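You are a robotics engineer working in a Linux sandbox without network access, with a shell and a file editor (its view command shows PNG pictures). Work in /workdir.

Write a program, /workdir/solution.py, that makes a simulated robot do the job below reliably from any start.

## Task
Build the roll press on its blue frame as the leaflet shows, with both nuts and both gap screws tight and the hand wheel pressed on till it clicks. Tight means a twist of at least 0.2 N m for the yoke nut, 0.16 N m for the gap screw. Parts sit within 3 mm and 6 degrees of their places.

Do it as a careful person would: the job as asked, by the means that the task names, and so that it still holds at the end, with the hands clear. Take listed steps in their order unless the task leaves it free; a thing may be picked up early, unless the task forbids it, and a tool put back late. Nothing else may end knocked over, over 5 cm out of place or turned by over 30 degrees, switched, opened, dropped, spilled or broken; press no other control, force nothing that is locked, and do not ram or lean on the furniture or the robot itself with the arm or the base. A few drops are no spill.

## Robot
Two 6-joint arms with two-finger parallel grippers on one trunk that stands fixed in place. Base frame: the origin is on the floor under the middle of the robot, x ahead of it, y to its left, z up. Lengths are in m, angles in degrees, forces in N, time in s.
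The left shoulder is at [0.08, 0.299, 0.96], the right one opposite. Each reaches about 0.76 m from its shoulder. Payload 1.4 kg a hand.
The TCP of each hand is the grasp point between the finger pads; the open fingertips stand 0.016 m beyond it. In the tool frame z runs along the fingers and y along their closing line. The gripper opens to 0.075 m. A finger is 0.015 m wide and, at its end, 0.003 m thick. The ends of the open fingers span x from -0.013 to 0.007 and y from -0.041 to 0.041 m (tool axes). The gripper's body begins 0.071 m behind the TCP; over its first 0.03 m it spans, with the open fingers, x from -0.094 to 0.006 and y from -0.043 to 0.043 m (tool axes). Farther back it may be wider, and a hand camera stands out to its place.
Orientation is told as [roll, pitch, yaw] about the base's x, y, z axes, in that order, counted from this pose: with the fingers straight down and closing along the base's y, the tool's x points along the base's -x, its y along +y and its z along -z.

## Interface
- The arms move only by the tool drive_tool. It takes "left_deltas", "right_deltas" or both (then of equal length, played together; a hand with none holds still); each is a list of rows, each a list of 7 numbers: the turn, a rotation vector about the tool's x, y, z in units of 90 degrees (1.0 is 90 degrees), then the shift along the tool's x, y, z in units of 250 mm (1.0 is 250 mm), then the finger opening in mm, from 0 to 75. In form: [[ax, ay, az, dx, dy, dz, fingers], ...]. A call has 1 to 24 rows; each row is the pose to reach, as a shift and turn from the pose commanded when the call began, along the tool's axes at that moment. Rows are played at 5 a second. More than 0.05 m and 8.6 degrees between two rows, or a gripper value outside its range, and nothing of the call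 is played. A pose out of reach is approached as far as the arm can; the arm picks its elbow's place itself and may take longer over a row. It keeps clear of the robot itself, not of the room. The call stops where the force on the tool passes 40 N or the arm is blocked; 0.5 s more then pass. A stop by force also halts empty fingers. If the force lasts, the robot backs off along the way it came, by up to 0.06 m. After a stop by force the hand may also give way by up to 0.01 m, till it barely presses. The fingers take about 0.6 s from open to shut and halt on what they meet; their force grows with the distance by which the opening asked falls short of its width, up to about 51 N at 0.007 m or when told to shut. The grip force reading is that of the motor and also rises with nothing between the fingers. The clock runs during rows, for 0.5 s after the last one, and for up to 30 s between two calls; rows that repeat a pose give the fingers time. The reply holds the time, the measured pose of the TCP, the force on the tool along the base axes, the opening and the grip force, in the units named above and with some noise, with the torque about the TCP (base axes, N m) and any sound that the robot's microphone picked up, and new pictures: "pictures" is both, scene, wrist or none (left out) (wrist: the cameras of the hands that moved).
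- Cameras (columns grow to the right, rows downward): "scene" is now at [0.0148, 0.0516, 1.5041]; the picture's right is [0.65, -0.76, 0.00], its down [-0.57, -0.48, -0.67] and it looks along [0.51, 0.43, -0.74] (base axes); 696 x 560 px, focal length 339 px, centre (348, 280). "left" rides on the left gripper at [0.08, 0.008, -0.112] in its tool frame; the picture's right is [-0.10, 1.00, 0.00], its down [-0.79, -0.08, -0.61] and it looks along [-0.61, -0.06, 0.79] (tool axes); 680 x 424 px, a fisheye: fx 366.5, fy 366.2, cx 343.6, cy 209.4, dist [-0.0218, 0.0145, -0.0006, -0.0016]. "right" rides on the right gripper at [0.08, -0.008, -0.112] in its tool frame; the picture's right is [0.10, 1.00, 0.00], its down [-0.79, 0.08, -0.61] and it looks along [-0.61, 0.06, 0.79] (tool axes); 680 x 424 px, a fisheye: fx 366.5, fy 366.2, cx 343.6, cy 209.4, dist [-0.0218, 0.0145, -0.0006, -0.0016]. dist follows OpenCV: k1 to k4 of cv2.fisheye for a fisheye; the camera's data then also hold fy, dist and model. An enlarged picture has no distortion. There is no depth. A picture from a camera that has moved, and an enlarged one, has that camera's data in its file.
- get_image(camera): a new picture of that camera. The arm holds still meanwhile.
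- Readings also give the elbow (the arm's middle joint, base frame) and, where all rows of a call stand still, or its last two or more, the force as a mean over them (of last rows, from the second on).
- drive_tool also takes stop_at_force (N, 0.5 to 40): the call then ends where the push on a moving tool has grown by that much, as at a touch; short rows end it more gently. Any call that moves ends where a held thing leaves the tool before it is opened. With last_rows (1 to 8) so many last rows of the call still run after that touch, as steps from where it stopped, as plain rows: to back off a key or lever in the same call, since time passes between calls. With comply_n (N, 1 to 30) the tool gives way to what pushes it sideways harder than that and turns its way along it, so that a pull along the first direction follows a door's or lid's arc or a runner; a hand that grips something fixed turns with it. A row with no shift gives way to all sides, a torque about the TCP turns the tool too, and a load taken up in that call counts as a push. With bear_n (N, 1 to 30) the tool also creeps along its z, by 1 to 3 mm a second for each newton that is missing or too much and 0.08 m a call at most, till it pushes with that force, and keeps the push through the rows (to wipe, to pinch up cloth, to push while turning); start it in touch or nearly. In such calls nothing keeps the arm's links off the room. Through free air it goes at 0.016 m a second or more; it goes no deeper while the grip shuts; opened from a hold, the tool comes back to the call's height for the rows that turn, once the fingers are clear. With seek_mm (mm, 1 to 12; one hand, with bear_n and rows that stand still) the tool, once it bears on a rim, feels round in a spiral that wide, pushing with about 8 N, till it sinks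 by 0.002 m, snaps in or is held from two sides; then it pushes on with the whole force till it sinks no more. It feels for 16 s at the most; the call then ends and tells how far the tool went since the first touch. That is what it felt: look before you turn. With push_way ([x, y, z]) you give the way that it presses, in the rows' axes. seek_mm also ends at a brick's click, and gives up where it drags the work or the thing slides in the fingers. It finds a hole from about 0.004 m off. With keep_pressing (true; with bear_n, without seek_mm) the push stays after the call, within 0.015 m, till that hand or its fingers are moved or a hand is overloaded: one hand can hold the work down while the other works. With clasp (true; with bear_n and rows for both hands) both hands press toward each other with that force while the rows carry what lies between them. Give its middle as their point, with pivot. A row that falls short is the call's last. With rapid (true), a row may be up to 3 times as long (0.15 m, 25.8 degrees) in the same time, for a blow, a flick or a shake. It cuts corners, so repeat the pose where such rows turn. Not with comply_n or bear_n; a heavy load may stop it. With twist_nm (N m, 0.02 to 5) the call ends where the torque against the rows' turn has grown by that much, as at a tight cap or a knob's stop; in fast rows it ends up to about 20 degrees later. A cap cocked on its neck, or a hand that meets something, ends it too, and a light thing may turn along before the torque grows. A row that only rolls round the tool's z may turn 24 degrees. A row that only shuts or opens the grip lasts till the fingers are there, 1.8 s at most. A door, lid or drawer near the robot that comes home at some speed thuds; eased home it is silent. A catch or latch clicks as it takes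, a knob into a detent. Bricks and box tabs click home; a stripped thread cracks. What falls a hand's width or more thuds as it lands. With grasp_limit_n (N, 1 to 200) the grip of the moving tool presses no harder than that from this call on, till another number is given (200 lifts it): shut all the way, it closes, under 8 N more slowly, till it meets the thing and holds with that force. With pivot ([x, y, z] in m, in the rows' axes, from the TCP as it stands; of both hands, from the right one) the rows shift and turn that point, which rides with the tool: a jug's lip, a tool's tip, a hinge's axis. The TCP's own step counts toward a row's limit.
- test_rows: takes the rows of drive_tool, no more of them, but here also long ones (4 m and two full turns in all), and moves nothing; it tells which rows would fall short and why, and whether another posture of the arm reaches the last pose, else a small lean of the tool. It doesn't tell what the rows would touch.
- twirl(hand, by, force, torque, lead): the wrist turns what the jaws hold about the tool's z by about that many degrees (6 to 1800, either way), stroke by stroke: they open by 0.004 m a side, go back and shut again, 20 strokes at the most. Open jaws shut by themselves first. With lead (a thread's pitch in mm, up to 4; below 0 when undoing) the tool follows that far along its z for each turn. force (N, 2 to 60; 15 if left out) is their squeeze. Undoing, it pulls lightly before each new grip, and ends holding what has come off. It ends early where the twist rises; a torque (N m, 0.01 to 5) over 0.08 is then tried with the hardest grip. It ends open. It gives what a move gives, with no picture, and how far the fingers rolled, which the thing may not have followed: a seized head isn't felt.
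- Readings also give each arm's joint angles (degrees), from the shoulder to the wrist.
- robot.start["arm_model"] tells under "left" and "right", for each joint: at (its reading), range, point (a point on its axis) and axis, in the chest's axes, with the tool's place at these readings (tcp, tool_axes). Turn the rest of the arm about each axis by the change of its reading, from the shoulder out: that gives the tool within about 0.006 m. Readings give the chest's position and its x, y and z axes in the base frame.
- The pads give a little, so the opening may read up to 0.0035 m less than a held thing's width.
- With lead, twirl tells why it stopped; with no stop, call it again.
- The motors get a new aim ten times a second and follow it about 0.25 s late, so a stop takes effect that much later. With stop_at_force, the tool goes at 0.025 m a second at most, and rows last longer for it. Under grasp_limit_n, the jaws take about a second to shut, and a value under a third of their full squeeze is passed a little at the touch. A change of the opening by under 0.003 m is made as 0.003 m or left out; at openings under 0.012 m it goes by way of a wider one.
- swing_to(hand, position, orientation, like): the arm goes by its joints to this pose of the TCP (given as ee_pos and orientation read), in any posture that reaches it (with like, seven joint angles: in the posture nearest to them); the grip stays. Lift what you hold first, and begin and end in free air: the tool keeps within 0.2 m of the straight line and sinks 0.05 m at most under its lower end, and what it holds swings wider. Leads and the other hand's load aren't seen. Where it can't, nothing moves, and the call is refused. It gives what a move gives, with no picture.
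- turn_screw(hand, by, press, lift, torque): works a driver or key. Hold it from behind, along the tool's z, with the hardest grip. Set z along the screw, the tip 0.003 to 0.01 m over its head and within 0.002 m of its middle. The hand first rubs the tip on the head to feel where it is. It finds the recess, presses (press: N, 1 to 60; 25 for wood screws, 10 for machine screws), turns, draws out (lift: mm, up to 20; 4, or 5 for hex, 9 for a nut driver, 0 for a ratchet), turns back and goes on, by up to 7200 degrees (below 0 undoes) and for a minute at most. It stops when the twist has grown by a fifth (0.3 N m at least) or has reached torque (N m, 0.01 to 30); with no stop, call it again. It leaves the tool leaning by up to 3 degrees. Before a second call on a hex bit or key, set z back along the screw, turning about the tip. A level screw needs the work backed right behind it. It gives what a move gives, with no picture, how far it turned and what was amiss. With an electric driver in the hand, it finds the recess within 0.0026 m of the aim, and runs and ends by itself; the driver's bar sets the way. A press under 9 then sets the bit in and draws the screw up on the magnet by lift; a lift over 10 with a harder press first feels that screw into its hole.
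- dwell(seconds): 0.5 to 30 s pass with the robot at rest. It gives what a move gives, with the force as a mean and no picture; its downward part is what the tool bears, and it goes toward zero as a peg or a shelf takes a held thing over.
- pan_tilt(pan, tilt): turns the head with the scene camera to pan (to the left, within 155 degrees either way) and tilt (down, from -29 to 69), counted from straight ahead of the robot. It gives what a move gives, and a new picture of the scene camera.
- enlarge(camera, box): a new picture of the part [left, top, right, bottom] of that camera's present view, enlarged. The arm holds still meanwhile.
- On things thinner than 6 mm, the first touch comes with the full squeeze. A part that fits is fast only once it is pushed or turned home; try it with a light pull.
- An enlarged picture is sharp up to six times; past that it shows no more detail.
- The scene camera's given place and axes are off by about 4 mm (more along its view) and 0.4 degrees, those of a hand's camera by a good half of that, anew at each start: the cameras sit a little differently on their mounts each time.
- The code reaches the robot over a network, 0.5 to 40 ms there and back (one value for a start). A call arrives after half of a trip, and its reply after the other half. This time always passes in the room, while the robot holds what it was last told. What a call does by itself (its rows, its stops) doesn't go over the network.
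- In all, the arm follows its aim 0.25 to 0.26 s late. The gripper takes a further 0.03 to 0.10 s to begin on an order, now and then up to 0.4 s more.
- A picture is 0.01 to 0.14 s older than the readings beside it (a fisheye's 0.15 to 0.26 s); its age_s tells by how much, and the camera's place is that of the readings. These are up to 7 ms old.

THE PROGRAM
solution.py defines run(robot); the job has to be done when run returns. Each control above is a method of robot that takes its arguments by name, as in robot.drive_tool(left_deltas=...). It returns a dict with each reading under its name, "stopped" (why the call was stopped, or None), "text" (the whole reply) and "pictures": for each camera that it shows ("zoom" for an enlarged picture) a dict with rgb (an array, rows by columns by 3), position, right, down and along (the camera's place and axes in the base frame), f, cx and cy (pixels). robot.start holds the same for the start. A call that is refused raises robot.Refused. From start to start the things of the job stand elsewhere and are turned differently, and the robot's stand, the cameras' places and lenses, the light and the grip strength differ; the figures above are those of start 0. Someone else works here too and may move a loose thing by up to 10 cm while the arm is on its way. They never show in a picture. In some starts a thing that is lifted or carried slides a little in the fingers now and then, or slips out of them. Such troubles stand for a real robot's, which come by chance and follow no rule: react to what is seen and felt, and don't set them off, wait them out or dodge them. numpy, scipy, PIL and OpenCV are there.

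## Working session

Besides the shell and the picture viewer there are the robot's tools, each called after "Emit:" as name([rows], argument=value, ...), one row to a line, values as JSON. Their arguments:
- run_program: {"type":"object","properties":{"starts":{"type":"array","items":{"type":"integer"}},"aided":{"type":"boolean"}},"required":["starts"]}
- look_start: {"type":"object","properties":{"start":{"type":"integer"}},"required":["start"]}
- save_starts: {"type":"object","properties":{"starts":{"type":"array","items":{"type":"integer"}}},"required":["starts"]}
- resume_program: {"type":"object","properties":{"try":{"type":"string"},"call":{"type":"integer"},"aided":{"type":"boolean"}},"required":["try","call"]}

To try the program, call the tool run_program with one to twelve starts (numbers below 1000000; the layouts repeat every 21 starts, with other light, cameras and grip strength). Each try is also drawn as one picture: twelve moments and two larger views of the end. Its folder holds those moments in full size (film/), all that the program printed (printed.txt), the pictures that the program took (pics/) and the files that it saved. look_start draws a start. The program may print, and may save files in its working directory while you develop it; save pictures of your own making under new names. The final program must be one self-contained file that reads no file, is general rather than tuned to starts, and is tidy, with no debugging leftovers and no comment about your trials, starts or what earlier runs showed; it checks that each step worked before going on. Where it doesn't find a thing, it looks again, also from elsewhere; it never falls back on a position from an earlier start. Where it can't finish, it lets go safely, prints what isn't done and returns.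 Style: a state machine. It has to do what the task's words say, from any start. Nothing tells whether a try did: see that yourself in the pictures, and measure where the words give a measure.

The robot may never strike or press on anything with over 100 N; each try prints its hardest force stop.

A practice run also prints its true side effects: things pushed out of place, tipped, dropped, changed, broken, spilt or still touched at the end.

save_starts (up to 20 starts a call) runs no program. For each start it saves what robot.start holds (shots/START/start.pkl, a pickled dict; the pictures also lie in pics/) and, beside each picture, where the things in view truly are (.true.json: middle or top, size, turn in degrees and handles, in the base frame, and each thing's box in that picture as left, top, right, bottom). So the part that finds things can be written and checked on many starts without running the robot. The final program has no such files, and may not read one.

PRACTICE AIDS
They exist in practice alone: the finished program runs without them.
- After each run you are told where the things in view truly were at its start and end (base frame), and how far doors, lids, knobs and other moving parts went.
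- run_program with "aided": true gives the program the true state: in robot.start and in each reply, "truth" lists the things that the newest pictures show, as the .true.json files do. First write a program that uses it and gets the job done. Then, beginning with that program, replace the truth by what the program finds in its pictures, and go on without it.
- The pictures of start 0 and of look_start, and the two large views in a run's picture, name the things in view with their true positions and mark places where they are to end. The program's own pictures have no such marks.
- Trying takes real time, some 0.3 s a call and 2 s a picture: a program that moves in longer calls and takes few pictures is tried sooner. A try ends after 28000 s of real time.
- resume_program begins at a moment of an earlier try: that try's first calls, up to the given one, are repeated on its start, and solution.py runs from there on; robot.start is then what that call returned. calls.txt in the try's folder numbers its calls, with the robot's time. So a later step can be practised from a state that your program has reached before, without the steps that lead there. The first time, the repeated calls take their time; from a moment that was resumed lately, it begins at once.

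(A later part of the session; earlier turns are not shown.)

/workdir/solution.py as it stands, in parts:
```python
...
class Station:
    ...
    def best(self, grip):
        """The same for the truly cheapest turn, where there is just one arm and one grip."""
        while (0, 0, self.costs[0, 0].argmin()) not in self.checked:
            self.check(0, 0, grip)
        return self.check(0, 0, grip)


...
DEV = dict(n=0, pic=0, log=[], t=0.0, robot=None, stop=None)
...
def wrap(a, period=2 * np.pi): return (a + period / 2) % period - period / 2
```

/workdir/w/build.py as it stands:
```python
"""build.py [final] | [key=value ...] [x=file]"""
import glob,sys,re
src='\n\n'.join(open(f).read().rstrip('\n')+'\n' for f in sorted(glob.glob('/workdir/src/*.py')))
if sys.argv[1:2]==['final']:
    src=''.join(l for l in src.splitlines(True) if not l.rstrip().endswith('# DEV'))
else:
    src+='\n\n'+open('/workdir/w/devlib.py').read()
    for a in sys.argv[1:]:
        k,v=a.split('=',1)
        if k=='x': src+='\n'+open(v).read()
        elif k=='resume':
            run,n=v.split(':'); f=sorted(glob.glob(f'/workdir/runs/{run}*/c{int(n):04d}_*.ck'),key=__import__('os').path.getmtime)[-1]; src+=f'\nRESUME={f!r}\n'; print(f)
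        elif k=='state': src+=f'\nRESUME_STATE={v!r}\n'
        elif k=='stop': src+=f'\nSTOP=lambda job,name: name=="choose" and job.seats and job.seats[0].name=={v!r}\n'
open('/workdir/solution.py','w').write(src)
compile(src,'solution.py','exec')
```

View /workdir/runs/063_start277/film.png

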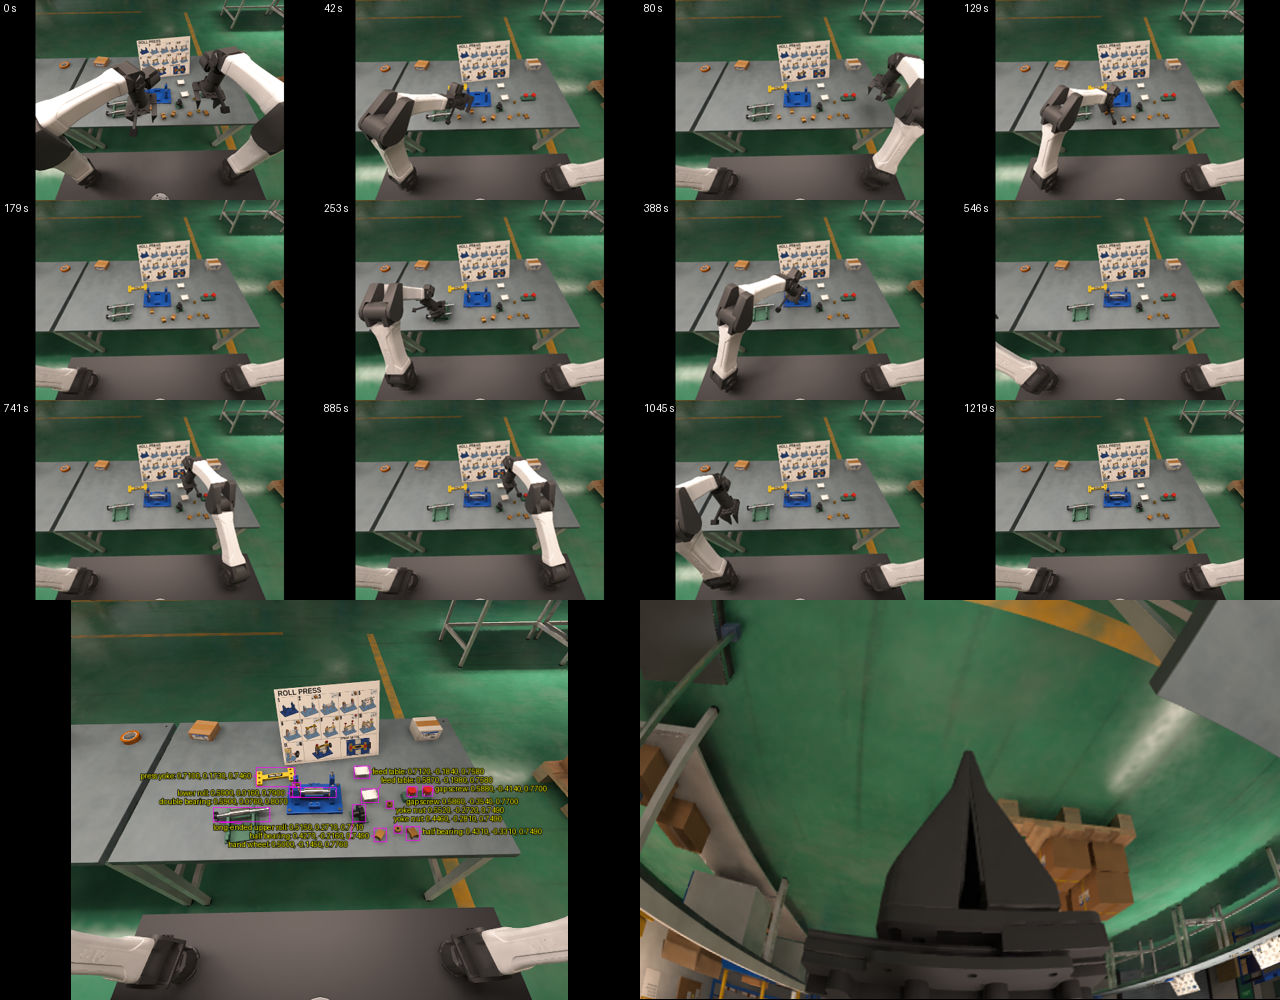

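```bash
cd /workdir && export OMP_NUM_THREADS=1 && grep -n "TROUBLE\|STOPPED\|twists" runs/063_start27[5689]/notes.txt runs/063_start280/notes.txt | cut -c1-210; grep -B6 -A3 "STOPPED" runs/063_start279/notes.txt | cut -c1-170; python3 w/build.py final; awk 'length>120 {print FNR": "$0}' solution.py
```

```text
runs/063_start275/notes.txt:127:[200 315s] TROUBLE the double bearing is not where it was seen
runs/063_start275/notes.txt:226:[354 531s] STOPPED drive_tool stopped in row 6 (right hand): the held thing left the tool; the commanded pose is now the measured one
runs/063_start275/notes.txt:227:[354 531s] TROUBLE a part slipped out of the fingers
runs/063_start275/notes.txt:255:[395 590s] STOPPED drive_tool stopped in row 6 (right hand): the held thing left the tool; the commanded pose is now the measured one
runs/063_start275/notes.txt:256:[395 590s] TROUBLE a part slipped out of the fingers
runs/063_start275/notes.txt:393:[597 1038s] twists [0.   0.   0.3  0.29 0.29 0.29 0.27 0.2  0.16 0.12 0.16 0.24 0.21 0.35 0.36 0.32 0.34 0.28 0.26]
runs/063_start275/notes.txt:492:[734 1410s] twists [0.   0.   0.23 0.29 0.25 0.24 0.2  0.15 0.17 0.21 0.14 0.21 0.28 0.29 0.29 0.36 0.31 0.17 0.18]
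runs/063_start275/notes.txt:582:[858 1756s] twists [0.   0.   0.56 0.61]
runs/063_start275/notes.txt:674:[986 2088s] twists [0.   0.   0.09 0.25 0.25 0.25 0.26 0.35 0.51]
runs/063_start275/notes.txt:781:[1160 2338s] STOPPED drive_tool stopped in row 6 (right hand): the arm was blocked; the commanded pose is now the measured one
runs/063_start275/notes.txt:783:[1161 2340s] STOPPED drive_tool stopped in row 8 (right hand): the arm was blocked; the commanded pose is now the measured one
runs/063_start276/notes.txt:51:[96 161s] TROUBLE the half bearing is not where it was seen
runs/063_start276/notes.txt:360:[543 976s] twists [0.   0.   0.31 0.34 0.46 0.41]
runs/063_start276/notes.txt:450:[703 1355s] twists [0.   0.   0.2  0.22 0.31 0.29 0.29 0.23 0.35 0.43 0.42]
runs/063_start276/notes.txt:538:[816 1685s] twists [0.   0.   0.72 0.75]
runs/063_start276/notes.txt:566:[860 1745s] STOPPED dwell stopped (right hand): the arm was blocked (hand on something outside); the commanded pose is now the measured one
runs/063_start276/notes.txt:625:[944 2014s] twists [0.   0.   0.15 0.18 0.2  0.24 0.26 0.21 0.28 0.26 0.52 1.  ]
runs/063_start276/notes.txt:729:[1104 2253s] STOPPED drive_tool stopped in row 6 (right hand): the arm was blocked; the commanded pose is now the measured one
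runs/063_start276/notes.txt:731:[1105 2255s] STOPPED drive_tool stopped in row 7 (right hand): the arm was blocked; the commanded pose is now the measured one
runs/063_start276/notes.txt:733:[1106 2258s] STOPPED drive_tool stopped in row 8 (right hand): the arm was blocked; the commanded pose is now the measured one
runs/063_start278/notes.txt:353:[590 980s] twists [0.   0.   0.32 0.33 0.34 0.3  0.26 0.24 0.15 0.2  0.2  0.22 0.21 0.33 0.4  0.43 0.35 0.36 0.28]
runs/063_start278/notes.txt:443:[730 1341s] twists [0.   0.   0.17 0.25 0.22 0.28 0.26 0.25 0.24 0.28 0.36 0.3  0.3  0.32 0.31 0.27 0.23 0.19 0.18]
runs/063_start278/notes.txt:535:[856 1695s] twists [0.   0.   0.2  0.11 0.26 0.2  0.52 0.66]
runs/063_start278/notes.txt:621:[978 2030s] twists [0.   0.   0.21 0.19 0.21 0.22 0.24 0.23 0.27 0.46 0.66]
runs/063_start278/notes.txt:720:[1141 2266s] STOPPED drive_tool stopped in row 6 (right hand): the arm was blocked; the commanded pose is now the measured one
runs/063_start278/notes.txt:722:[1142 2269s] STOPPED drive_tool stopped in row 7 (right hand): the arm was blocked; the commanded pose is now the measured one
runs/063_start279/notes.txt:241:[372 571s] STOPPED drive_tool stopped in row 16 (left hand): the arm was blocked; the commanded pose is now the measured one
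runs/063_start279/notes.txt:250:[389 594s] STOPPED drive_tool stopped in row 10 (left hand): the arm was blocked; the commanded pose is now the measured one
runs/063_start279/notes.txt:348:[532 956s] twists [0.   0.   0.35 0.34 0.39 0.32 0.34 0.2  0.25 0.28 0.34 0.36 0.46 0.52]
runs/063_start279/notes.txt:444:[663 1316s] twists [0.   0.   0.24 0.23 0.26 0.25 0.31 0.24 0.31 0.34 0.31 0.41 0.45]
runs/063_start279/notes.txt:540:[806 1673s] twists [0.   0.   0.22 0.25 0.22 0.21 0.25 0.24 0.41 0.06 0.18 0.31 0.41 0.59]
runs/063_start279/notes.txt:626:[920 2000s] twists [0.   0.   0.16 0.2  0.16 0.2  0.23 0.24 0.21 0.23 0.49 0.96]
runs/063_start279/notes.txt:662:[974 2094s] STOPPED drive_tool stopped in row 10 (left hand): the arm was blocked; the commanded pose is now the measured one
runs/063_start279/notes.txt:666:[983 2104s] STOPPED drive_tool stopped in row 3 (left hand): the arm was blocked; the commanded pose is now the measured one
runs/063_start279/notes.txt:675:[992 2116s] STOPPED drive_tool stopped in row 7 (left hand): the arm was blocked; the commanded pose is now the measured one
runs/063_start279/notes.txt:677:[998 2123s] STOPPED drive_tool stopped in row 7 (left hand): the arm was blocked; the commanded pose is now the measured one
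runs/063_start279/notes.txt:679:[1004 2131s] STOPPED drive_tool stopped in row 13 (left hand): the force on the tool passed its limit at 40 N (the readings are from after the stop); the commanded pose is now th
runs/063_start279/notes.txt:681:[1010 2140s] STOPPED drive_tool stopped in row 13 (left hand): the arm was blocked (hand on something outside); the commanded pose is now the measured one
runs/063_start279/notes.txt:687:[1021 2153s] STOPPED drive_tool stopped in row 8 (left hand): the arm was blocked (hand on something outside); the commanded pose is now the measured one
runs/063_start279/notes.txt:693:[1032 2165s] TROUBLE the rear feed table has slid in the fingers
runs/063_start279/notes.txt:714:[1059 2213s] STOPPED drive_tool stopped in row 23 (left hand): the arm was blocked; the commanded pose is now the measured one
runs/063_start279/notes.txt:786:[1163 2359s] STOPPED drive_tool stopped in row 6 (right hand): the arm was blocked; the commanded pose is now the measured one
runs/063_start279/notes.txt:788:[1164 2362s] STOPPED drive_tool stopped in row 7 (right hand): the arm was blocked; the commanded pose is now the measured one
runs/063_start280/notes.txt:23:[59 121s] TROUBLE the half bearing is not where it was seen
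runs/063_start280/notes.txt:360:[525 958s] twists [0.   0.   0.25 0.31 0.24 0.23 0.2  0.25 0.21 0.28 0.33 0.32 0.44 0.46]
runs/063_start280/notes.txt:459:[667 1346s] twists [0.   0.   0.22 0.22 0.21 0.27 0.3  0.31 0.33 0.35 0.4  0.34 0.3  0.29 0.23 0.24 0.19 0.18 0.25]
runs/063_start280/notes.txt:549:[773 1672s] twists [0.   0.   0.67 0.56]
runs/063_start280/notes.txt:637:[888 2001s] twists [0.   0.   0.51 0.67]
runs/063_start280/notes.txt:743:[1032 2222s] STOPPED drive_tool stopped in row 6 (right hand): the arm was blocked; the commanded pose is now the measured one
runs/063_start280/notes.txt:745:[1033 2224s] STOPPED drive_tool stopped in row 7 (right hand): the arm was blocked; the commanded pose is now the measured one
runs/063_start280/notes.txt:747:[1034 2227s] STOPPED drive_tool stopped in row 8 (right hand): the arm was blocked; the commanded pose is now the measured one
[366 552s]   locate 0.84 [ 1.15 -2.05 -0.23 -0.06  0.   -0.19] chi 2.5
[366 552s] check right upper half bearing 0.89 93 [-0.02 -0.03 -0.09  0.04  0.01  0.08] 0.84 0.37
[366 552s] == complete right upper half bearing
[366 552s] == choose yoke
[366 552s] plan yoke yoke (3.1, [('l', 163)], 0) [ 0.57 -0.02 -0.82] [ 0.57  0.   -0.82] 0.0
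[366 552s] == pick yoke
[372 571s] STOPPED drive_tool stopped in row 16 (left hand): the arm was blocked; the commanded pose is now the measured one
[376 574s]   locate 0.88 [ 6.98  0.46 -5.84  0.31  0.18  0.21] chi 19.9
[376 574s] part yoke 0.88 [ 6.99 -0.21 -0.56  0.11  0.1   0.17]
[377 577s]   settled 0 0.13 [ 1.73 -0.25 -0.12 -0.2  -0.28 -0.09]
[380 580s]   locate 0.72 [ 5.61 -0.03 -1.81  0.14  0.03  0.28] chi 6.6
[380 580s] part yoke 0.72 [ 4.68 -0.21 -0.3   0.04  0.01  0.23]
[386 588s]   settled 6 1.48 [0.04 0.23 1.95 0.2  1.37 0.15]
[387 589s] width 23.8 24.0
[388 592s] == carry yoke
[389 594s] STOPPED drive_tool stopped in row 10 (left hand): the arm was blocked; the commanded pose is now the measured one
[395 603s]   locate 0.73 [ 0.86  2.54  2.48 -0.07 -0.05  0.15] chi 5.8
[396 603s] held 0.65 157 [-0.07  0.32 -1.64  0.17  0.15 -0.04]
[399 608s]   settled 3 0.34 [-0.16  0.03  0.45 -0.1   0.6  -0.18]
--
[962 2072s] == carry rear feed table
[966 2080s]   locate 0.63 [-0.73 -5.71  1.28 -0.16 -0.04 -0.22] chi 6.4
[967 2080s] held 0.68 98 [-1.5  -0.06  0.14  0.35  0.59  0.31]
[967 2080s] == slide_on rear feed table
[970 2086s]   locate 0.56 [ 4.82 -2.69 -0.36  0.07 -0.07  0.03] chi 5.1
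[973 2091s]   locate 0.52 [ 7.84 -5.22  1.42 -0.01 -0.01  0.01] chi 19.5
[974 2094s] STOPPED drive_tool stopped in row 10 (left hand): the arm was blocked; the commanded pose is now the measured one
[979 2098s]   locate 0.55 [-3.31  2.89 -2.52 -0.09  0.01  0.1 ] chi 7.3
[981 2102s]   settled 1 1.76 [-4.23  1.42 -0.55  0.65  2.19 -0.39]
[982 2102s]   locate 0.57 [ 0.01  0.09  2.03 -0.05 -0.04  0.04] chi 0.7
[983 2104s] STOPPED drive_tool stopped in row 3 (left hand): the arm was blocked; the commanded pose is now the measured one
[983 2104s]   settled 1 0.91 [ 1.04 -0.04  6.58  0.27  1.   -0.11]
[985 2106s]   locate 0.56 [-0.68  0.2  -2.   -0.01 -0.05  0.05] chi 0.7
[985 2106s] lined [ 0.44 -0.66 11.82 -0.26 -0.95  0.1 ] 41.705 
[986 2109s]   swept [-1.48  0.11  6.38  0.43  0.36  0.03] 37.997 [-3.69  1.71 -0.1 ] 
[987 2110s]   swept [-0.25 -0.74  6.6   0.37  0.31  0.04] 36.713 [-3.69  2.21  0.  ] 
[988 2112s]   swept [ 1.94 -2.04  5.84  0.11 -0.12  0.05] 36.711 [-12.08   7.24   2.2 ] 
[990 2113s]   locate 0.53 [ 6.9  -4.03 -1.84  0.09  0.07  0.06] chi 15.3
[990 2113s] dive [-4.98  1.94  7.59  0.03 -0.15  0.01] 2.005 [-13.03   7.8    2.64] 
[992 2116s] STOPPED drive_tool stopped in row 7 (left hand): the arm was blocked; the commanded pose is now the measured one
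[996 2120s]   locate 0.57 [-0.12 -1.56  3.4  -0.11 -0.   -0.01] chi 2.5
[998 2123s] STOPPED drive_tool stopped in row 7 (left hand): the arm was blocked; the commanded pose is now the measured one
[1002 2126s]   locate 0.45 [ 0.82 -1.01 -0.05 -0.03  0.03  0.03] chi 0.6
[1004 2131s] STOPPED drive_tool stopped in row 13 (left hand): the force on the tool passed its limit at 40 N (the readings are from after the stop); the commanded pose i
[1008 2134s]   locate 0.5 [-0.36 -0.13  0.52 -0.05  0.03  0.03] chi 0.2
[1010 2140s] STOPPED drive_tool stopped in row 13 (left hand): the arm was blocked (hand on something outside); the commanded pose is now the measured one
[1015 2144s]   locate 0.56 [ 0.51 -0.24  0.47 -0.02 -0.05  0.01] chi 0.1
[1015 2144s] lined [ 2.83 -2.39  8.56 -0.94 -1.33  0.03] 38.713 
[1016 2147s]   swept [ 8.92 -6.8  26.28 -1.99 -2.77 -0.06] 36.486 [-10.68   5.53   0.3 ] 
[1019 2149s]   locate 0.52 [ 5.09 -1.82 -0.92  0.05  0.03  0.07] chi 5.5
[1019 2149s] dive [-7.9   1.78  2.36 -0.14  0.48 -0.08] 7.24 [-11.01   6.64  -0.52] 
[1021 2153s] STOPPED drive_tool stopped in row 8 (left hand): the arm was blocked (hand on something outside); the commanded pose is now the measured one
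[1025 2156s]   locate 0.53 [ 0.34 -2.96  1.34 -0.01 -0.03 -0.17] chi 2.6
[1030 2165s]   locate 0.67 [-2.63  2.5  -1.56  0.01  0.07  0.11] chi 2.7
[1031 2165s] held 0.32 62 [ 1.4   0.89  2.21  0.15 -1.17 -0.11]
--
[1053 2198s]   locate 0.4 [-2.97  0.06  1.63 -0.03 -0.07  0.55] chi 4.9
[1053 2198s] part feed table 0.4 [-2.34  0.12  0.2  -0.02 -0.07  0.58]
[1053 2198s]   other None
[1056 2203s]   settled 3 0.51 [ 0.31  0.06  0.32 -0.11 -0.83  0.03]
[1057 2205s] width 53.0 54.0
[1058 2207s] == carry rear feed table
[1059 2213s] STOPPED drive_tool stopped in row 23 (left hand): the arm was blocked; the commanded pose is now the measured one
[1063 2216s]   locate 0.64 [ 1.65 -0.35  0.39 -0.2   0.06  0.16] chi 1.3
[1064 2216s] held 0.74 146 [-0.87 -0.51  1.52 -0.34  1.56  0.17]
[1064 2216s] == slide_on rear feed table
--
[1157 2350s]   locate 0.87 [-0.98  1.6  -0.12 -0.02  0.01  0.2 ] chi 1.1
[1160 2353s]   locate 0.84 [ 0.33 -0.99  0.02  0.01  0.03 -0.04] chi 0.5
[1160 2353s] dive [ 0.07 -9.62  0.38  0.41 -0.    1.95] 10.875 [ 0.36  0.36 -3.23]
[1160 2353s] == press_on hand wheel
[1161 2356s] push 3 [-1.32  1.43 -0.37 -0.28 -0.    0.04] [-4.38 -4.55 -0.34] 59.7
[1162 2357s] push 8 [-1.43  4.87  1.54  0.95  0.    0.61] [ 3.1  -4.27 -2.24] 59.7
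[1163 2359s] STOPPED drive_tool stopped in row 6 (right hand): the arm was blocked; the commanded pose is now the measured one
[1163 2359s] push 20 [-1.53  3.25 -0.14  0.8   0.    0.28] [  2.18 -13.99  -2.23] 59.7
[1164 2362s] STOPPED drive_tool stopped in row 7 (right hand): the arm was blocked; the commanded pose is now the measured one
[1164 2362s] HEARD snap
[1164 2362s] push 26 [-0.96  3.57 -0.06  1.08 -0.    0.52] [  0.13 -18.18  -3.45] 59.7
[1165 2363s] == release hand wheel
265:             least = min(least, other.distance(apply(D, shape.skin), cap), shape.distance(apply(inv(D), other.cloud), cap))
435: FINGER = [(16, -5, 6.8, 0, 3), (0, -20, 6.8, 0.4, 7.5), (-38, -58, 6.8, 2, 19.5), (-54, -95, 6.8, 3, 25), (-62, -95, 6.8, 3, 25.6)]
440:     inner = [(5.7, 0.34, 15.75), (-6.1, 0.44, 15.75), (-13.1, 0.44, 7.75), (-21.1, 0.75, -0.25), (-33.1, 1.77, -12.25), (-43.1, 2.58, -22.25)]
441:     outer = [(5.7, y, z - 0.25) for y, z in ((2.69, 16), (4.11, 8), (5.59, 0), (6.83, -8), (9.5, -16), (13.85, -26), (18.82, -38))]
464:         cuts = [[(x, i * (h + y), z) for x, y in ((x0, y0), (x1, y0), (x1, y1), (x0, y1))] for z, x0, x1, y0, y1 in FINGER]
473:         s.prism(np.array([(99, -124), (83, -108), (67, -124), (83, -140), (108, -147)]), y - 12, y + 12, "black", edges=False, axes=(0, 2, 1))
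731:     fit = max([fit] + [fit_pose(shape, T, info, [view], blockers, 2 * MM * scale, fit.T @ guess) for guess in guesses], key=worth)
782:     lift = np.arctan2(u, v) - np.arccos(np.clip((UPPER_ARM ** 2 + span ** 2 - FOREARM ** 2) / (2 * UPPER_ARM * span), -1, 1))
842:     so many `lobes`. It can lie with any of `ups` pointing up, or so high on a stand. A fit is sure from the share `sure`."""
876:         return np.array([np.r_[T[0, :3], none], np.r_[T[1, :3], none], np.r_[np.cross(self.shape.middle, up), up], self.spin]).T
894:     """Grips from all round the closing line on the spots (x, y, z, cost), each from its own side of the part's middle."""
895:     return [Grip(spot[:3], bearing, tilt, width, spot[3], **options) for spot in spots for tilt in range(-180, 180, step)
901:     spots = [(0, 5, 0)] + [(i * x, depth, cost) for x, depth, cost in ((6, 4.5, 0.2), (11, 3.5, 0.6), (9, 0, 1)) for i in (-1, 1)]
908:     grips = [Grip((0, 8, 0), bearing, tilt, 32.8, abs(tilt) / 60, (-3, 4)) for bearing in (-90, 90) for tilt in range(-10, 41, 10)]
909:     return Kind(name, roll_shape(long_end), weight, grips, [(0, -0.015, 1)], 0.35, (), EY, TEETH, (RACK, 31), centre * MM * EY)
914:     bar = [Grip((0, y, 12), bearing, tilt, 24.2, abs(y) / 15) for y in (0, -18, 18) for bearing in (-90, 90) for tilt in tilts]
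915:     return bar + [Grip((x, y, 11), bearing, tilt, 24, 1.5) for x in (-26, 26) for y in (-66, 66) for bearing in (0, 180) for tilt in tilts]
922:     corner = [Grip((20.9, 0, 36.8), 0, tilt, 54, 1.5 + 7 * max(0, tilt - 51), (2.3, 11), 3.2) for tilt in np.r_[36:52, 51.5, 52, 52.5]]
924:     foot = [g for bearing, width in ((0, 40), (90, 20)) for g in pinches(bearing, width, (0, 0, 20), [(0, 0, 6, MAKESHIFT)])]
943: WHEEL = Kind("hand wheel", wheel_shape(), 0.5, pinches(90, 60.8, (0, 10, 0), [(0, 7, 0, 0), (0, 16, 0, 1)], 10, pad=(-3, 4)),
1001:         """Set where the robot stands. The readings are made to fit best in the usual posture, whatever the joints' errors."""
1015:             self.doubt[LENS, LENS] = carried_over(self.mount, np.linalg.inv(fit.info) + np.linalg.inv(spread(0.3, 0.02)))
1032:         """The joint angles for a tool pose or for many, and how far they keep from their limits (below 0: out of reach)."""
1041:         q, room = self.solve(np.array([turned(T, point, -lean * DEG * self.across()) for lean in np.arange(0, 2.5, 0.1)]))
1167:         return q + self.effort(q) / RIGIDITY + self.effort(q, push) / STIFFNESS + self.trims.mean(0) + way * self.friction(q, push)
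1170:         """For the steps of a route: which way each joint goes, the motors' angles, and the aims that bring them there."""
1176:         return ways, motors, np.array([self.aiming(*row) for row in zip(motors, ways, np.broadcast_to(push, ways.shape))])
1200:             change = (0.5 * short + 0.05 * DEG * stuck * ways[-1]) * (1 if len(ways) == 1 else 0.5) * (1 - 0.7 * self.stretch())
1274:         noise = doubt * max(1, step @ prior @ step / 15) ** 2 + np.linalg.inv(fit.info - prior + spread(100, 100)) + np.linalg.inv(spread(0.15, 0.03))
1278:             surprise = np.linalg.solve(H @ self.doubt @ H.T + noise, pose_step(apparent(state), fit.T) + H @ (state - self.state))
1294:         self.colour, self.patch, self.size, self.step, self.sure = colour, np.array(patch) * MM, size * MM, step * DEG, sure
1317:         return norm(self.middle() - other.middle()) < 15 * MM or min(gap(*solid, other.solids()) for solid in self.solids()) < -3 * MM
1321: LOOKS = {HALF: Look("bronze", (0, 0, 9), 30, 15), DOUBLE: Look("bronze", (0, 0, 17), 30, 15), NUT: Look("bronze", (0, 0, 11), 30, 15),
1322:          YOKE: Look("yellow", (0, 62, 6), 44, 5), SCREW: Look("red", (0, 0, 46), 28, 10), TABLE: Look("white", (0, 0, 27), 44, 10, 0.45),
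1334:     return any(shape.hides(apply(inv(T), view.T[:3, 3]), apply(inv(T), [point]), grow)[0] for shape, T, grow in blockers)
1355:     mask = {"white": plain * ramp(light, 0.12, 0.3), "black": plain * ramp(light, -0.45, -0.85)}.get(colour, likeness(image, colour))
1406:     fit = max((fit_pose(kind.shape, T @ spin, prior, [view], blockers, reach) for spin in [np.eye(4)] + kind.spins), key=lambda f: f.merit)
1471:                 if part and not part.printed(blockers) and not any(other.merit > part.merit and part.overlaps(other) for other in found):
1494:     mask = cv2.morphologyEx((likeness(wide.smooth(0.7), "blue") > 0.5).astype(np.uint8), cv2.MORPH_CLOSE, np.ones((3, 3)))
1543:         return shifted(turned(self.T, apply(self.T, self.kind.shape.middle), -lean * EY), 0.14 * swing * EX - rise * self.way)
1565:         return [seat(kind, f"{side} {name}", -s * x, s * STAND_Y, z, STUD_TOP + 8, guides, drop, turn) for side, s in SIDE.items()]
1582:     """What stands where: the press as far as it is built, the loose parts, their stands, the leaflet, the robot's chest."""
1692:         self.turns = [turned(np.eye(4), seat.T[:3, 3], -a * FIRST_STROKE * EZ) for a in (0.5, 1) if seat.kind in THREADED]
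1705:         for T in [turn @ seat.T for turn in self.turns] + [seat.at(rise) for rise in [seat.drop, *rises, seat.approach]]:
1716:     """An arm takes a part with a grip and brings it to a seat. `take` and `give` are the tool's poses in the part's axes."""
1772:             ends = [[row[i].check(*divmod(k, count), kind.grips[k % count]) for i in (start, end)] for start, k, end in path]
1777:                 bound, best = total, Move(arms[k // count], kind.grips[k % count], parts[start], take[1], target, *give[1:])
1880:         return min(min(gap(shape, T @ place, solids, berth + 5 * MM), lowest(shape, T @ place)) for shape, place in bodies)
1928: DRAG, FREE_TWIST = 0.1, 0.1  # what the joints' friction adds to the reading of a twist, and the most that a free thread takes
2043:         things = [(shape, T, -CHEST_MARGIN * MM if shape is CHEST else 0.5 * MM) for shape, T in self.bench.solids(without)]
2057:             self.wide = View(self.robot.pan_tilt(pan=float(np.clip(self.pan + turn, -150, 150)), tilt=54)["pictures"]["scene"])
2064:         self.bench = Bench(inv(turned(frame, self.wide.told[:3, 3], np.cross(frame[:3, 2], EZ))), find_leaflet(self.wide))
2080:             if sum(LOOKS[p.kind] is LOOKS[part.kind] for p in self.bench.parts) < places and not any(map(part.overlaps, self.bench.parts)):
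2083:         ends = [measure_roll(roll, close_up, blockers) if roll in found else float(roll.kind is UPPER_ROLL) for roll in rolls]
2085:             roll.kind = UPPER_ROLL if LOWER_ROLL not in kinds or end > (np.mean(ends) if len(ends) > 1 else 0.3) else LOWER_ROLL
2101:             views = [(0.06 * EZ, 0, 5, 0.38), (0.06 * EZ, 35, 5, 0.32), (0.06 * EZ, -35, 5, 0.32), (0.08 * EZ, 0, 40, 0.3)]
2111:                     fits += arm.locate(view, FRAME, np.eye(4), np.zeros((6, 6)), self.blockers(arm)[1:], search, 0.4).share >= 0.4
2170:         fit = arm.locate(view, kind.shape, before, kind.doubt(before, 3, 3, 0.7 if part.stand else 0.2), blockers, search, least, kind.guesses)
2193:         roomy = lowest(shape, T) > 0 and all(gap(shape, shifted(T, rise * MM * EZ), solids) > 3 * MM for rise in (0, 20, 40))
2255:         scope, tries = around(apply(seat.at(seat.entry), seat.kind.shape.middle), 0.07, (-0.07, 0.03)), ((search, 0.3), (search + 12 * MM, 0.2))
2262:             fit = arm.locate(view, shape, np.eye(4), np.zeros((6, 6)), others + [(seat.kind.shape, part, 2 * MM)], reach, least)
2279:         for margin, doubt, guesses in ((4 * MM, spread((2, 1, 2), (0.7, 2, 0.7)), []), (15 * MM, spread((6, 1.5, 6), (2, 15, 2)), nods)):
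2280:             view = arm.look(np.vstack([apply(shifted(T, margin * e), kind.shape.cloud) for e in (EZ, -EZ, EY, -EY, EX, -EX)]), 70)
2281:             info = np.linalg.inv(carried_over(grip, np.linalg.inv(doubt)) + np.outer(kind.spin, kind.spin) * (8 * DEG) ** 2)
2282:             fit = search_pose(kind.shape, arm.held(), info, view, self.blockers(arm), margin + MM, kind.guesses + guesses)
2338:         self.bench.add(Part(seat.kind, shifted(seat.T, (apply(T, seat.kind.shape.middle) - apply(seat.T, seat.kind.shape.middle)) * (1, 1, 0)),
2412:         route = [arm.reaching(shifted(seat.at(r), shift * ramp(-abs(r - rise), -3 * MM, 0)) @ hold, seat.tip(r)) for r in rises]
2442:                 return self.start_thread if seat.kind in THREADED else self.press_on if seat.kind is WHEEL else self.lower
2554:         places = [(arm, vantage(arm, middle, self.bench.solids(), turn, 5, 0.3)) for arm in self.arms for turn in range(-50, 51, 25)]
2623:         fit = search_pose(kind.shape, T, spread((0.7, 0.7, 2), (0.3, 0.3, 10)), view, self.blockers(arm), 3 * MM, kind.spins)
2627:             self.height = max(0.0, seat.rise(shifted(fit.T, sight * ((T[:3, 3] - knob)[:2] @ sight[:2]) / (sight[:2] @ sight[:2]))))
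2695:         route = np.array([arm.solve(turned(arm.tool(), seat.T[:3, 3], -turn * DEG * EZ))[0] for turn in np.arange(0, 36, 2)])
```

```bash
cd /workdir && export OMP_NUM_THREADS=1 && cp solution.py w/final_before.py && cat > w/wrap.py <<'E'
import glob,re,io,tokenize,textwrap
L=120
def stack_at(lines,i):
    "open brackets (columns) before each token of line i"
    out=[];st=[]
    for t in tokenize.generate_tokens(io.StringIO('\n'.join(lines)+'\n').readline):
        if t.start[0]==i+1: out.append((t,list(st)))
        if t.type==tokenize.OP and t.string in '([{': st.append(t.end[1])
        elif t.type==tokenize.OP and t.string in ')]}': st.pop()
        if t.start[0]>i+1: break
    return out
for f in sorted(glob.glob('src/*.py')):
    lines=open(f).read().rstrip('\n').split('\n'); i=0
    while i<len(lines):
        l=lines[i]
        if len(l)>L and not l.endswith('# DEV'):
            ind=' '*(len(l)-len(l.lstrip()))
            if l.endswith('"""'):
                lines[i:i+1]=textwrap.wrap(l.strip(),L-8,initial_indent=ind,subsequent_indent=ind)
            elif '  # ' in l:
                c,m=l.split('  # '); lines[i:i+1]=[ind+'# '+m[0].upper()+m[1:]+'.',c]
            else:
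                toks=stack_at(lines,i); best=None
                for (p,_),(t,st) in zip(toks,toks[1:]):
                    if not st or t.type in(tokenize.NEWLINE,tokenize.NL) or t.string in ')]}': continue
                    kind=0 if t.string in('for','if','and','or') else 1 if p.string==',' else 2 if t.string in('+','-') and l[t.end[1]]==' ' else None
                    if kind is None or p.end[1]>L or st[-1]+len(l)-t.start[1]>L: continue
                    tail=len(l)-t.start[1]
                    score=len(st)*100+kind*15+abs(tail-45)*0.5+(60 if tail<14 else 0)
                    if best is None or score<best[0]: best=(score,p.end[1],t.start[1],st[-1])
                if best: lines[i:i+1]=[l[:best[1]],' '*best[3]+l[best[2]:]]
        i+=1
    open(f,'w').write('\n'.join(lines)+'\n')
E
python3 w/wrap.py && python3 w/build.py final && diff w/final_before.py solution.py | grep '^>' | cut -c3-; awk 'length>120 {print FNR": "$0}' solution.py
```

```text
            least = min(least, other.distance(apply(D, shape.skin), cap),
                        shape.distance(apply(inv(D), other.cloud), cap))
FINGER = [(16, -5, 6.8, 0, 3), (0, -20, 6.8, 0.4, 7.5), (-38, -58, 6.8, 2, 19.5),
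          (-54, -95, 6.8, 3, 25), (-62, -95, 6.8, 3, 25.6)]
    inner = [(5.7, 0.34, 15.75), (-6.1, 0.44, 15.75), (-13.1, 0.44, 7.75), (-21.1, 0.75, -0.25),
             (-33.1, 1.77, -12.25), (-43.1, 2.58, -22.25)]
    outer = [(5.7, y, z - 0.25)
             for y, z in ((2.69, 16), (4.11, 8), (5.59, 0), (6.83, -8), (9.5, -16), (13.85, -26), (18.82, -38))]
        cuts = [[(x, i * (h + y), z) for x, y in ((x0, y0), (x1, y0), (x1, y1), (x0, y1))]
                for z, x0, x1, y0, y1 in FINGER]
        s.prism(np.array([(99, -124), (83, -108), (67, -124), (83, -140), (108, -147)]), y - 12,
                y + 12, "black", edges=False, axes=(0, 2, 1))
    fit = max([fit] + [fit_pose(shape, T, info, [view], blockers, 2 * MM * scale, fit.T @ guess) for guess in guesses],
              key=worth)
    lift = np.arctan2(u, v) - np.arccos(np.clip((UPPER_ARM ** 2 + span ** 2 - FOREARM ** 2) / (2 * UPPER_ARM * span),
                                                -1, 1))
    so many `lobes`. It can lie with any of `ups` pointing up, or so high on a stand. A fit is sure from the
    share `sure`."""
        return np.array([np.r_[T[0, :3], none], np.r_[T[1, :3], none],
                         np.r_[np.cross(self.shape.middle, up), up], self.spin]).T
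    """Grips from all round the closing line on the spots (x, y, z, cost), each from its own side of the part's
    middle."""
    return [Grip(spot[:3], bearing, tilt, width, spot[3], **options)
            for spot in spots for tilt in range(-180, 180, step)
    spots = [(0, 5, 0)] + [(i * x, depth, cost) for x, depth, cost in ((6, 4.5, 0.2), (11, 3.5, 0.6), (9, 0, 1))
                           for i in (-1, 1)]
    grips = [Grip((0, 8, 0), bearing, tilt, 32.8, abs(tilt) / 60, (-3, 4))
             for bearing in (-90, 90) for tilt in range(-10, 41, 10)]
    return Kind(name, roll_shape(long_end), weight, grips, [(0, -0.015, 1)], 0.35,
                (), EY, TEETH, (RACK, 31), centre * MM * EY)
    bar = [Grip((0, y, 12), bearing, tilt, 24.2, abs(y) / 15) for y in (0, -18, 18)
           for bearing in (-90, 90) for tilt in tilts]
    return bar + [Grip((x, y, 11), bearing, tilt, 24, 1.5) for x in (-26, 26) for y in (-66, 66)
                  for bearing in (0, 180) for tilt in tilts]
    corner = [Grip((20.9, 0, 36.8), 0, tilt, 54, 1.5 + 7 * max(0, tilt - 51), (2.3, 11), 3.2)
              for tilt in np.r_[36:52, 51.5, 52, 52.5]]
    foot = [g for bearing, width in ((0, 40), (90, 20))
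            for g in pinches(bearing, width, (0, 0, 20), [(0, 0, 6, MAKESHIFT)])]
WHEEL = Kind("hand wheel", wheel_shape(), 0.5,
             pinches(90, 60.8, (0, 10, 0), [(0, 7, 0, 0), (0, 16, 0, 1)], 10, pad=(-3, 4)),
        """Set where the robot stands. The readings are made to fit best in the usual posture, whatever the
        joints' errors."""
            self.doubt[LENS, LENS] = carried_over(self.mount,
                                                  np.linalg.inv(fit.info) + np.linalg.inv(spread(0.3, 0.02)))
        """The joint angles for a tool pose or for many, and how far they keep from their limits (below 0: out
        of reach)."""
        q, room = self.solve(np.array([turned(T, point, -lean * DEG * self.across())
                                       for lean in np.arange(0, 2.5, 0.1)]))
        """For the steps of a route: which way each joint goes, the motors' angles, and the aims that bring them
        there."""
        return ways, motors, np.array([self.aiming(*row)
                                       for row in zip(motors, ways, np.broadcast_to(push, ways.shape))])
            change = (0.5 * short
                      + 0.05 * DEG * stuck * ways[-1]) * (1 if len(ways) == 1 else 0.5) * (1 - 0.7 * self.stretch())
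            surprise = np.linalg.solve(H @ self.doubt @ H.T + noise,
                                       pose_step(apparent(state), fit.T) + H @ (state - self.state))
        return norm(self.middle() - other.middle()) < 15 * MM or min(gap(*solid, other.solids())
                                                                     for solid in self.solids()) < -3 * MM
LOOKS = {HALF: Look("bronze", (0, 0, 9), 30, 15), DOUBLE: Look("bronze", (0, 0, 17), 30, 15),
         NUT: Look("bronze", (0, 0, 11), 30, 15),
         YOKE: Look("yellow", (0, 62, 6), 44, 5), SCREW: Look("red", (0, 0, 46), 28, 10),
         TABLE: Look("white", (0, 0, 27), 44, 10, 0.45),
    return any(shape.hides(apply(inv(T), view.T[:3, 3]), apply(inv(T), [point]), grow)[0]
               for shape, T, grow in blockers)
    mask = {"white": plain * ramp(light, 0.12, 0.3),
            "black": plain * ramp(light, -0.45, -0.85)}.get(colour, likeness(image, colour))
    fit = max((fit_pose(kind.shape, T @ spin, prior, [view], blockers, reach) for spin in [np.eye(4)] + kind.spins),
              key=lambda f: f.merit)
                if part and not part.printed(blockers) and not any(other.merit > part.merit
                                                                   and part.overlaps(other) for other in found):
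    mask = cv2.morphologyEx((likeness(wide.smooth(0.7), "blue") > 0.5).astype(np.uint8),
                            cv2.MORPH_CLOSE, np.ones((3, 3)))
        return shifted(turned(self.T, apply(self.T, self.kind.shape.middle), -lean * EY),
                       0.14 * swing * EX - rise * self.way)
        return [seat(kind, f"{side} {name}", -s * x, s * STAND_Y, z, STUD_TOP + 8, guides, drop, turn)
                for side, s in SIDE.items()]
    """What stands where: the press as far as it is built, the loose parts, their stands, the leaflet, the
    robot's chest."""
        self.turns = [turned(np.eye(4), seat.T[:3, 3], -a * FIRST_STROKE * EZ)
                      for a in (0.5, 1) if seat.kind in THREADED]
        for T in [turn @ seat.T for turn in self.turns] + [seat.at(rise)
                                                           for rise in [seat.drop, *rises, seat.approach]]:
    """An arm takes a part with a grip and brings it to a seat. `take` and `give` are the tool's poses in the
    part's axes."""
            ends = [[row[i].check(*divmod(k, count), kind.grips[k % count]) for i in (start, end)]
                    for start, k, end in path]
                bound, best = total, Move(arms[k // count], kind.grips[k % count],
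                                          parts[start], take[1], target, *give[1:])
        return min(min(gap(shape, T @ place, solids, berth + 5 * MM), lowest(shape, T @ place))
                   for shape, place in bodies)
# What the joints' friction adds to the reading of a twist, and the most that a free thread takes.
DRAG, FREE_TWIST = 0.1, 0.1
        things = [(shape, T, -CHEST_MARGIN * MM if shape is CHEST else 0.5 * MM)
                  for shape, T in self.bench.solids(without)]
            self.wide = View(self.robot.pan_tilt(pan=float(np.clip(self.pan + turn, -150, 150)),
                                                 tilt=54)["pictures"]["scene"])
        self.bench = Bench(inv(turned(frame, self.wide.told[:3, 3], np.cross(frame[:3, 2], EZ))),
                           find_leaflet(self.wide))
            if sum(LOOKS[p.kind] is LOOKS[part.kind]
                   for p in self.bench.parts) < places and not any(map(part.overlaps, self.bench.parts)):
        ends = [measure_roll(roll, close_up, blockers)
                if roll in found else float(roll.kind is UPPER_ROLL) for roll in rolls]
            roll.kind = UPPER_ROLL if LOWER_ROLL not in kinds or end > (np.mean(ends)
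                                                                        if len(ends) > 1 else 0.3) else LOWER_ROLL
            views = [(0.06 * EZ, 0, 5, 0.38), (0.06 * EZ, 35, 5, 0.32),
                     (0.06 * EZ, -35, 5, 0.32), (0.08 * EZ, 0, 40, 0.3)]
                    fits += arm.locate(view, FRAME, np.eye(4), np.zeros((6, 6)),
                                       self.blockers(arm)[1:], search, 0.4).share >= 0.4
        fit = arm.locate(view, kind.shape, before, kind.doubt(before, 3, 3, 0.7 if part.stand else 0.2),
                         blockers, search, least, kind.guesses)
        roomy = lowest(shape, T) > 0 and all(gap(shape, shifted(T, rise * MM * EZ), solids) > 3 * MM
                                             for rise in (0, 20, 40))
        scope, tries = around(apply(seat.at(seat.entry), seat.kind.shape.middle), 0.07,
                              (-0.07, 0.03)), ((search, 0.3), (search + 12 * MM, 0.2))
            fit = arm.locate(view, shape, np.eye(4), np.zeros((6, 6)),
                             others + [(seat.kind.shape, part, 2 * MM)], reach, least)
        for margin, doubt, guesses in ((4 * MM, spread((2, 1, 2), (0.7, 2, 0.7)), []),
                                       (15 * MM, spread((6, 1.5, 6), (2, 15, 2)), nods)):
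            view = arm.look(np.vstack([apply(shifted(T, margin * e), kind.shape.cloud)
                                       for e in (EZ, -EZ, EY, -EY, EX, -EX)]), 70)
            info = np.linalg.inv(carried_over(grip, np.linalg.inv(doubt))
                                 + np.outer(kind.spin, kind.spin) * (8 * DEG) ** 2)
            fit = search_pose(kind.shape, arm.held(), info, view, self.blockers(arm),
                              margin + MM, kind.guesses + guesses)
        self.bench.add(Part(seat.kind, shifted(seat.T, (apply(T, seat.kind.shape.middle)
                                                        - apply(seat.T, seat.kind.shape.middle)) * (1, 1, 0)),
        route = [arm.reaching(shifted(seat.at(r), shift * ramp(-abs(r - rise), -3 * MM, 0)) @ hold, seat.tip(r))
                 for r in rises]
        places = [(arm, vantage(arm, middle, self.bench.solids(), turn, 5, 0.3))
                  for arm in self.arms for turn in range(-50, 51, 25)]
        fit = search_pose(kind.shape, T, spread((0.7, 0.7, 2), (0.3, 0.3, 10)),
                          view, self.blockers(arm), 3 * MM, kind.spins)
        route = np.array([arm.solve(turned(arm.tool(), seat.T[:3, 3], -turn * DEG * EZ))[0]
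                          for turn in np.arange(0, 36, 2)])
1191:         return q + self.effort(q) / RIGIDITY + self.effort(q, push) / STIFFNESS + self.trims.mean(0) + way * self.friction(q, push)
1301:         noise = doubt * max(1, step @ prior @ step / 15) ** 2 + np.linalg.inv(fit.info - prior + spread(100, 100)) + np.linalg.inv(spread(0.15, 0.03))
1322:         self.colour, self.patch, self.size, self.step, self.sure = colour, np.array(patch) * MM, size * MM, step * DEG, sure
2506:                 return self.start_thread if seat.kind in THREADED else self.press_on if seat.kind is WHEEL else self.lower
2693:             self.height = max(0.0, seat.rise(shifted(fit.T, sight * ((T[:3, 3] - knob)[:2] @ sight[:2]) / (sight[:2] @ sight[:2]))))
```

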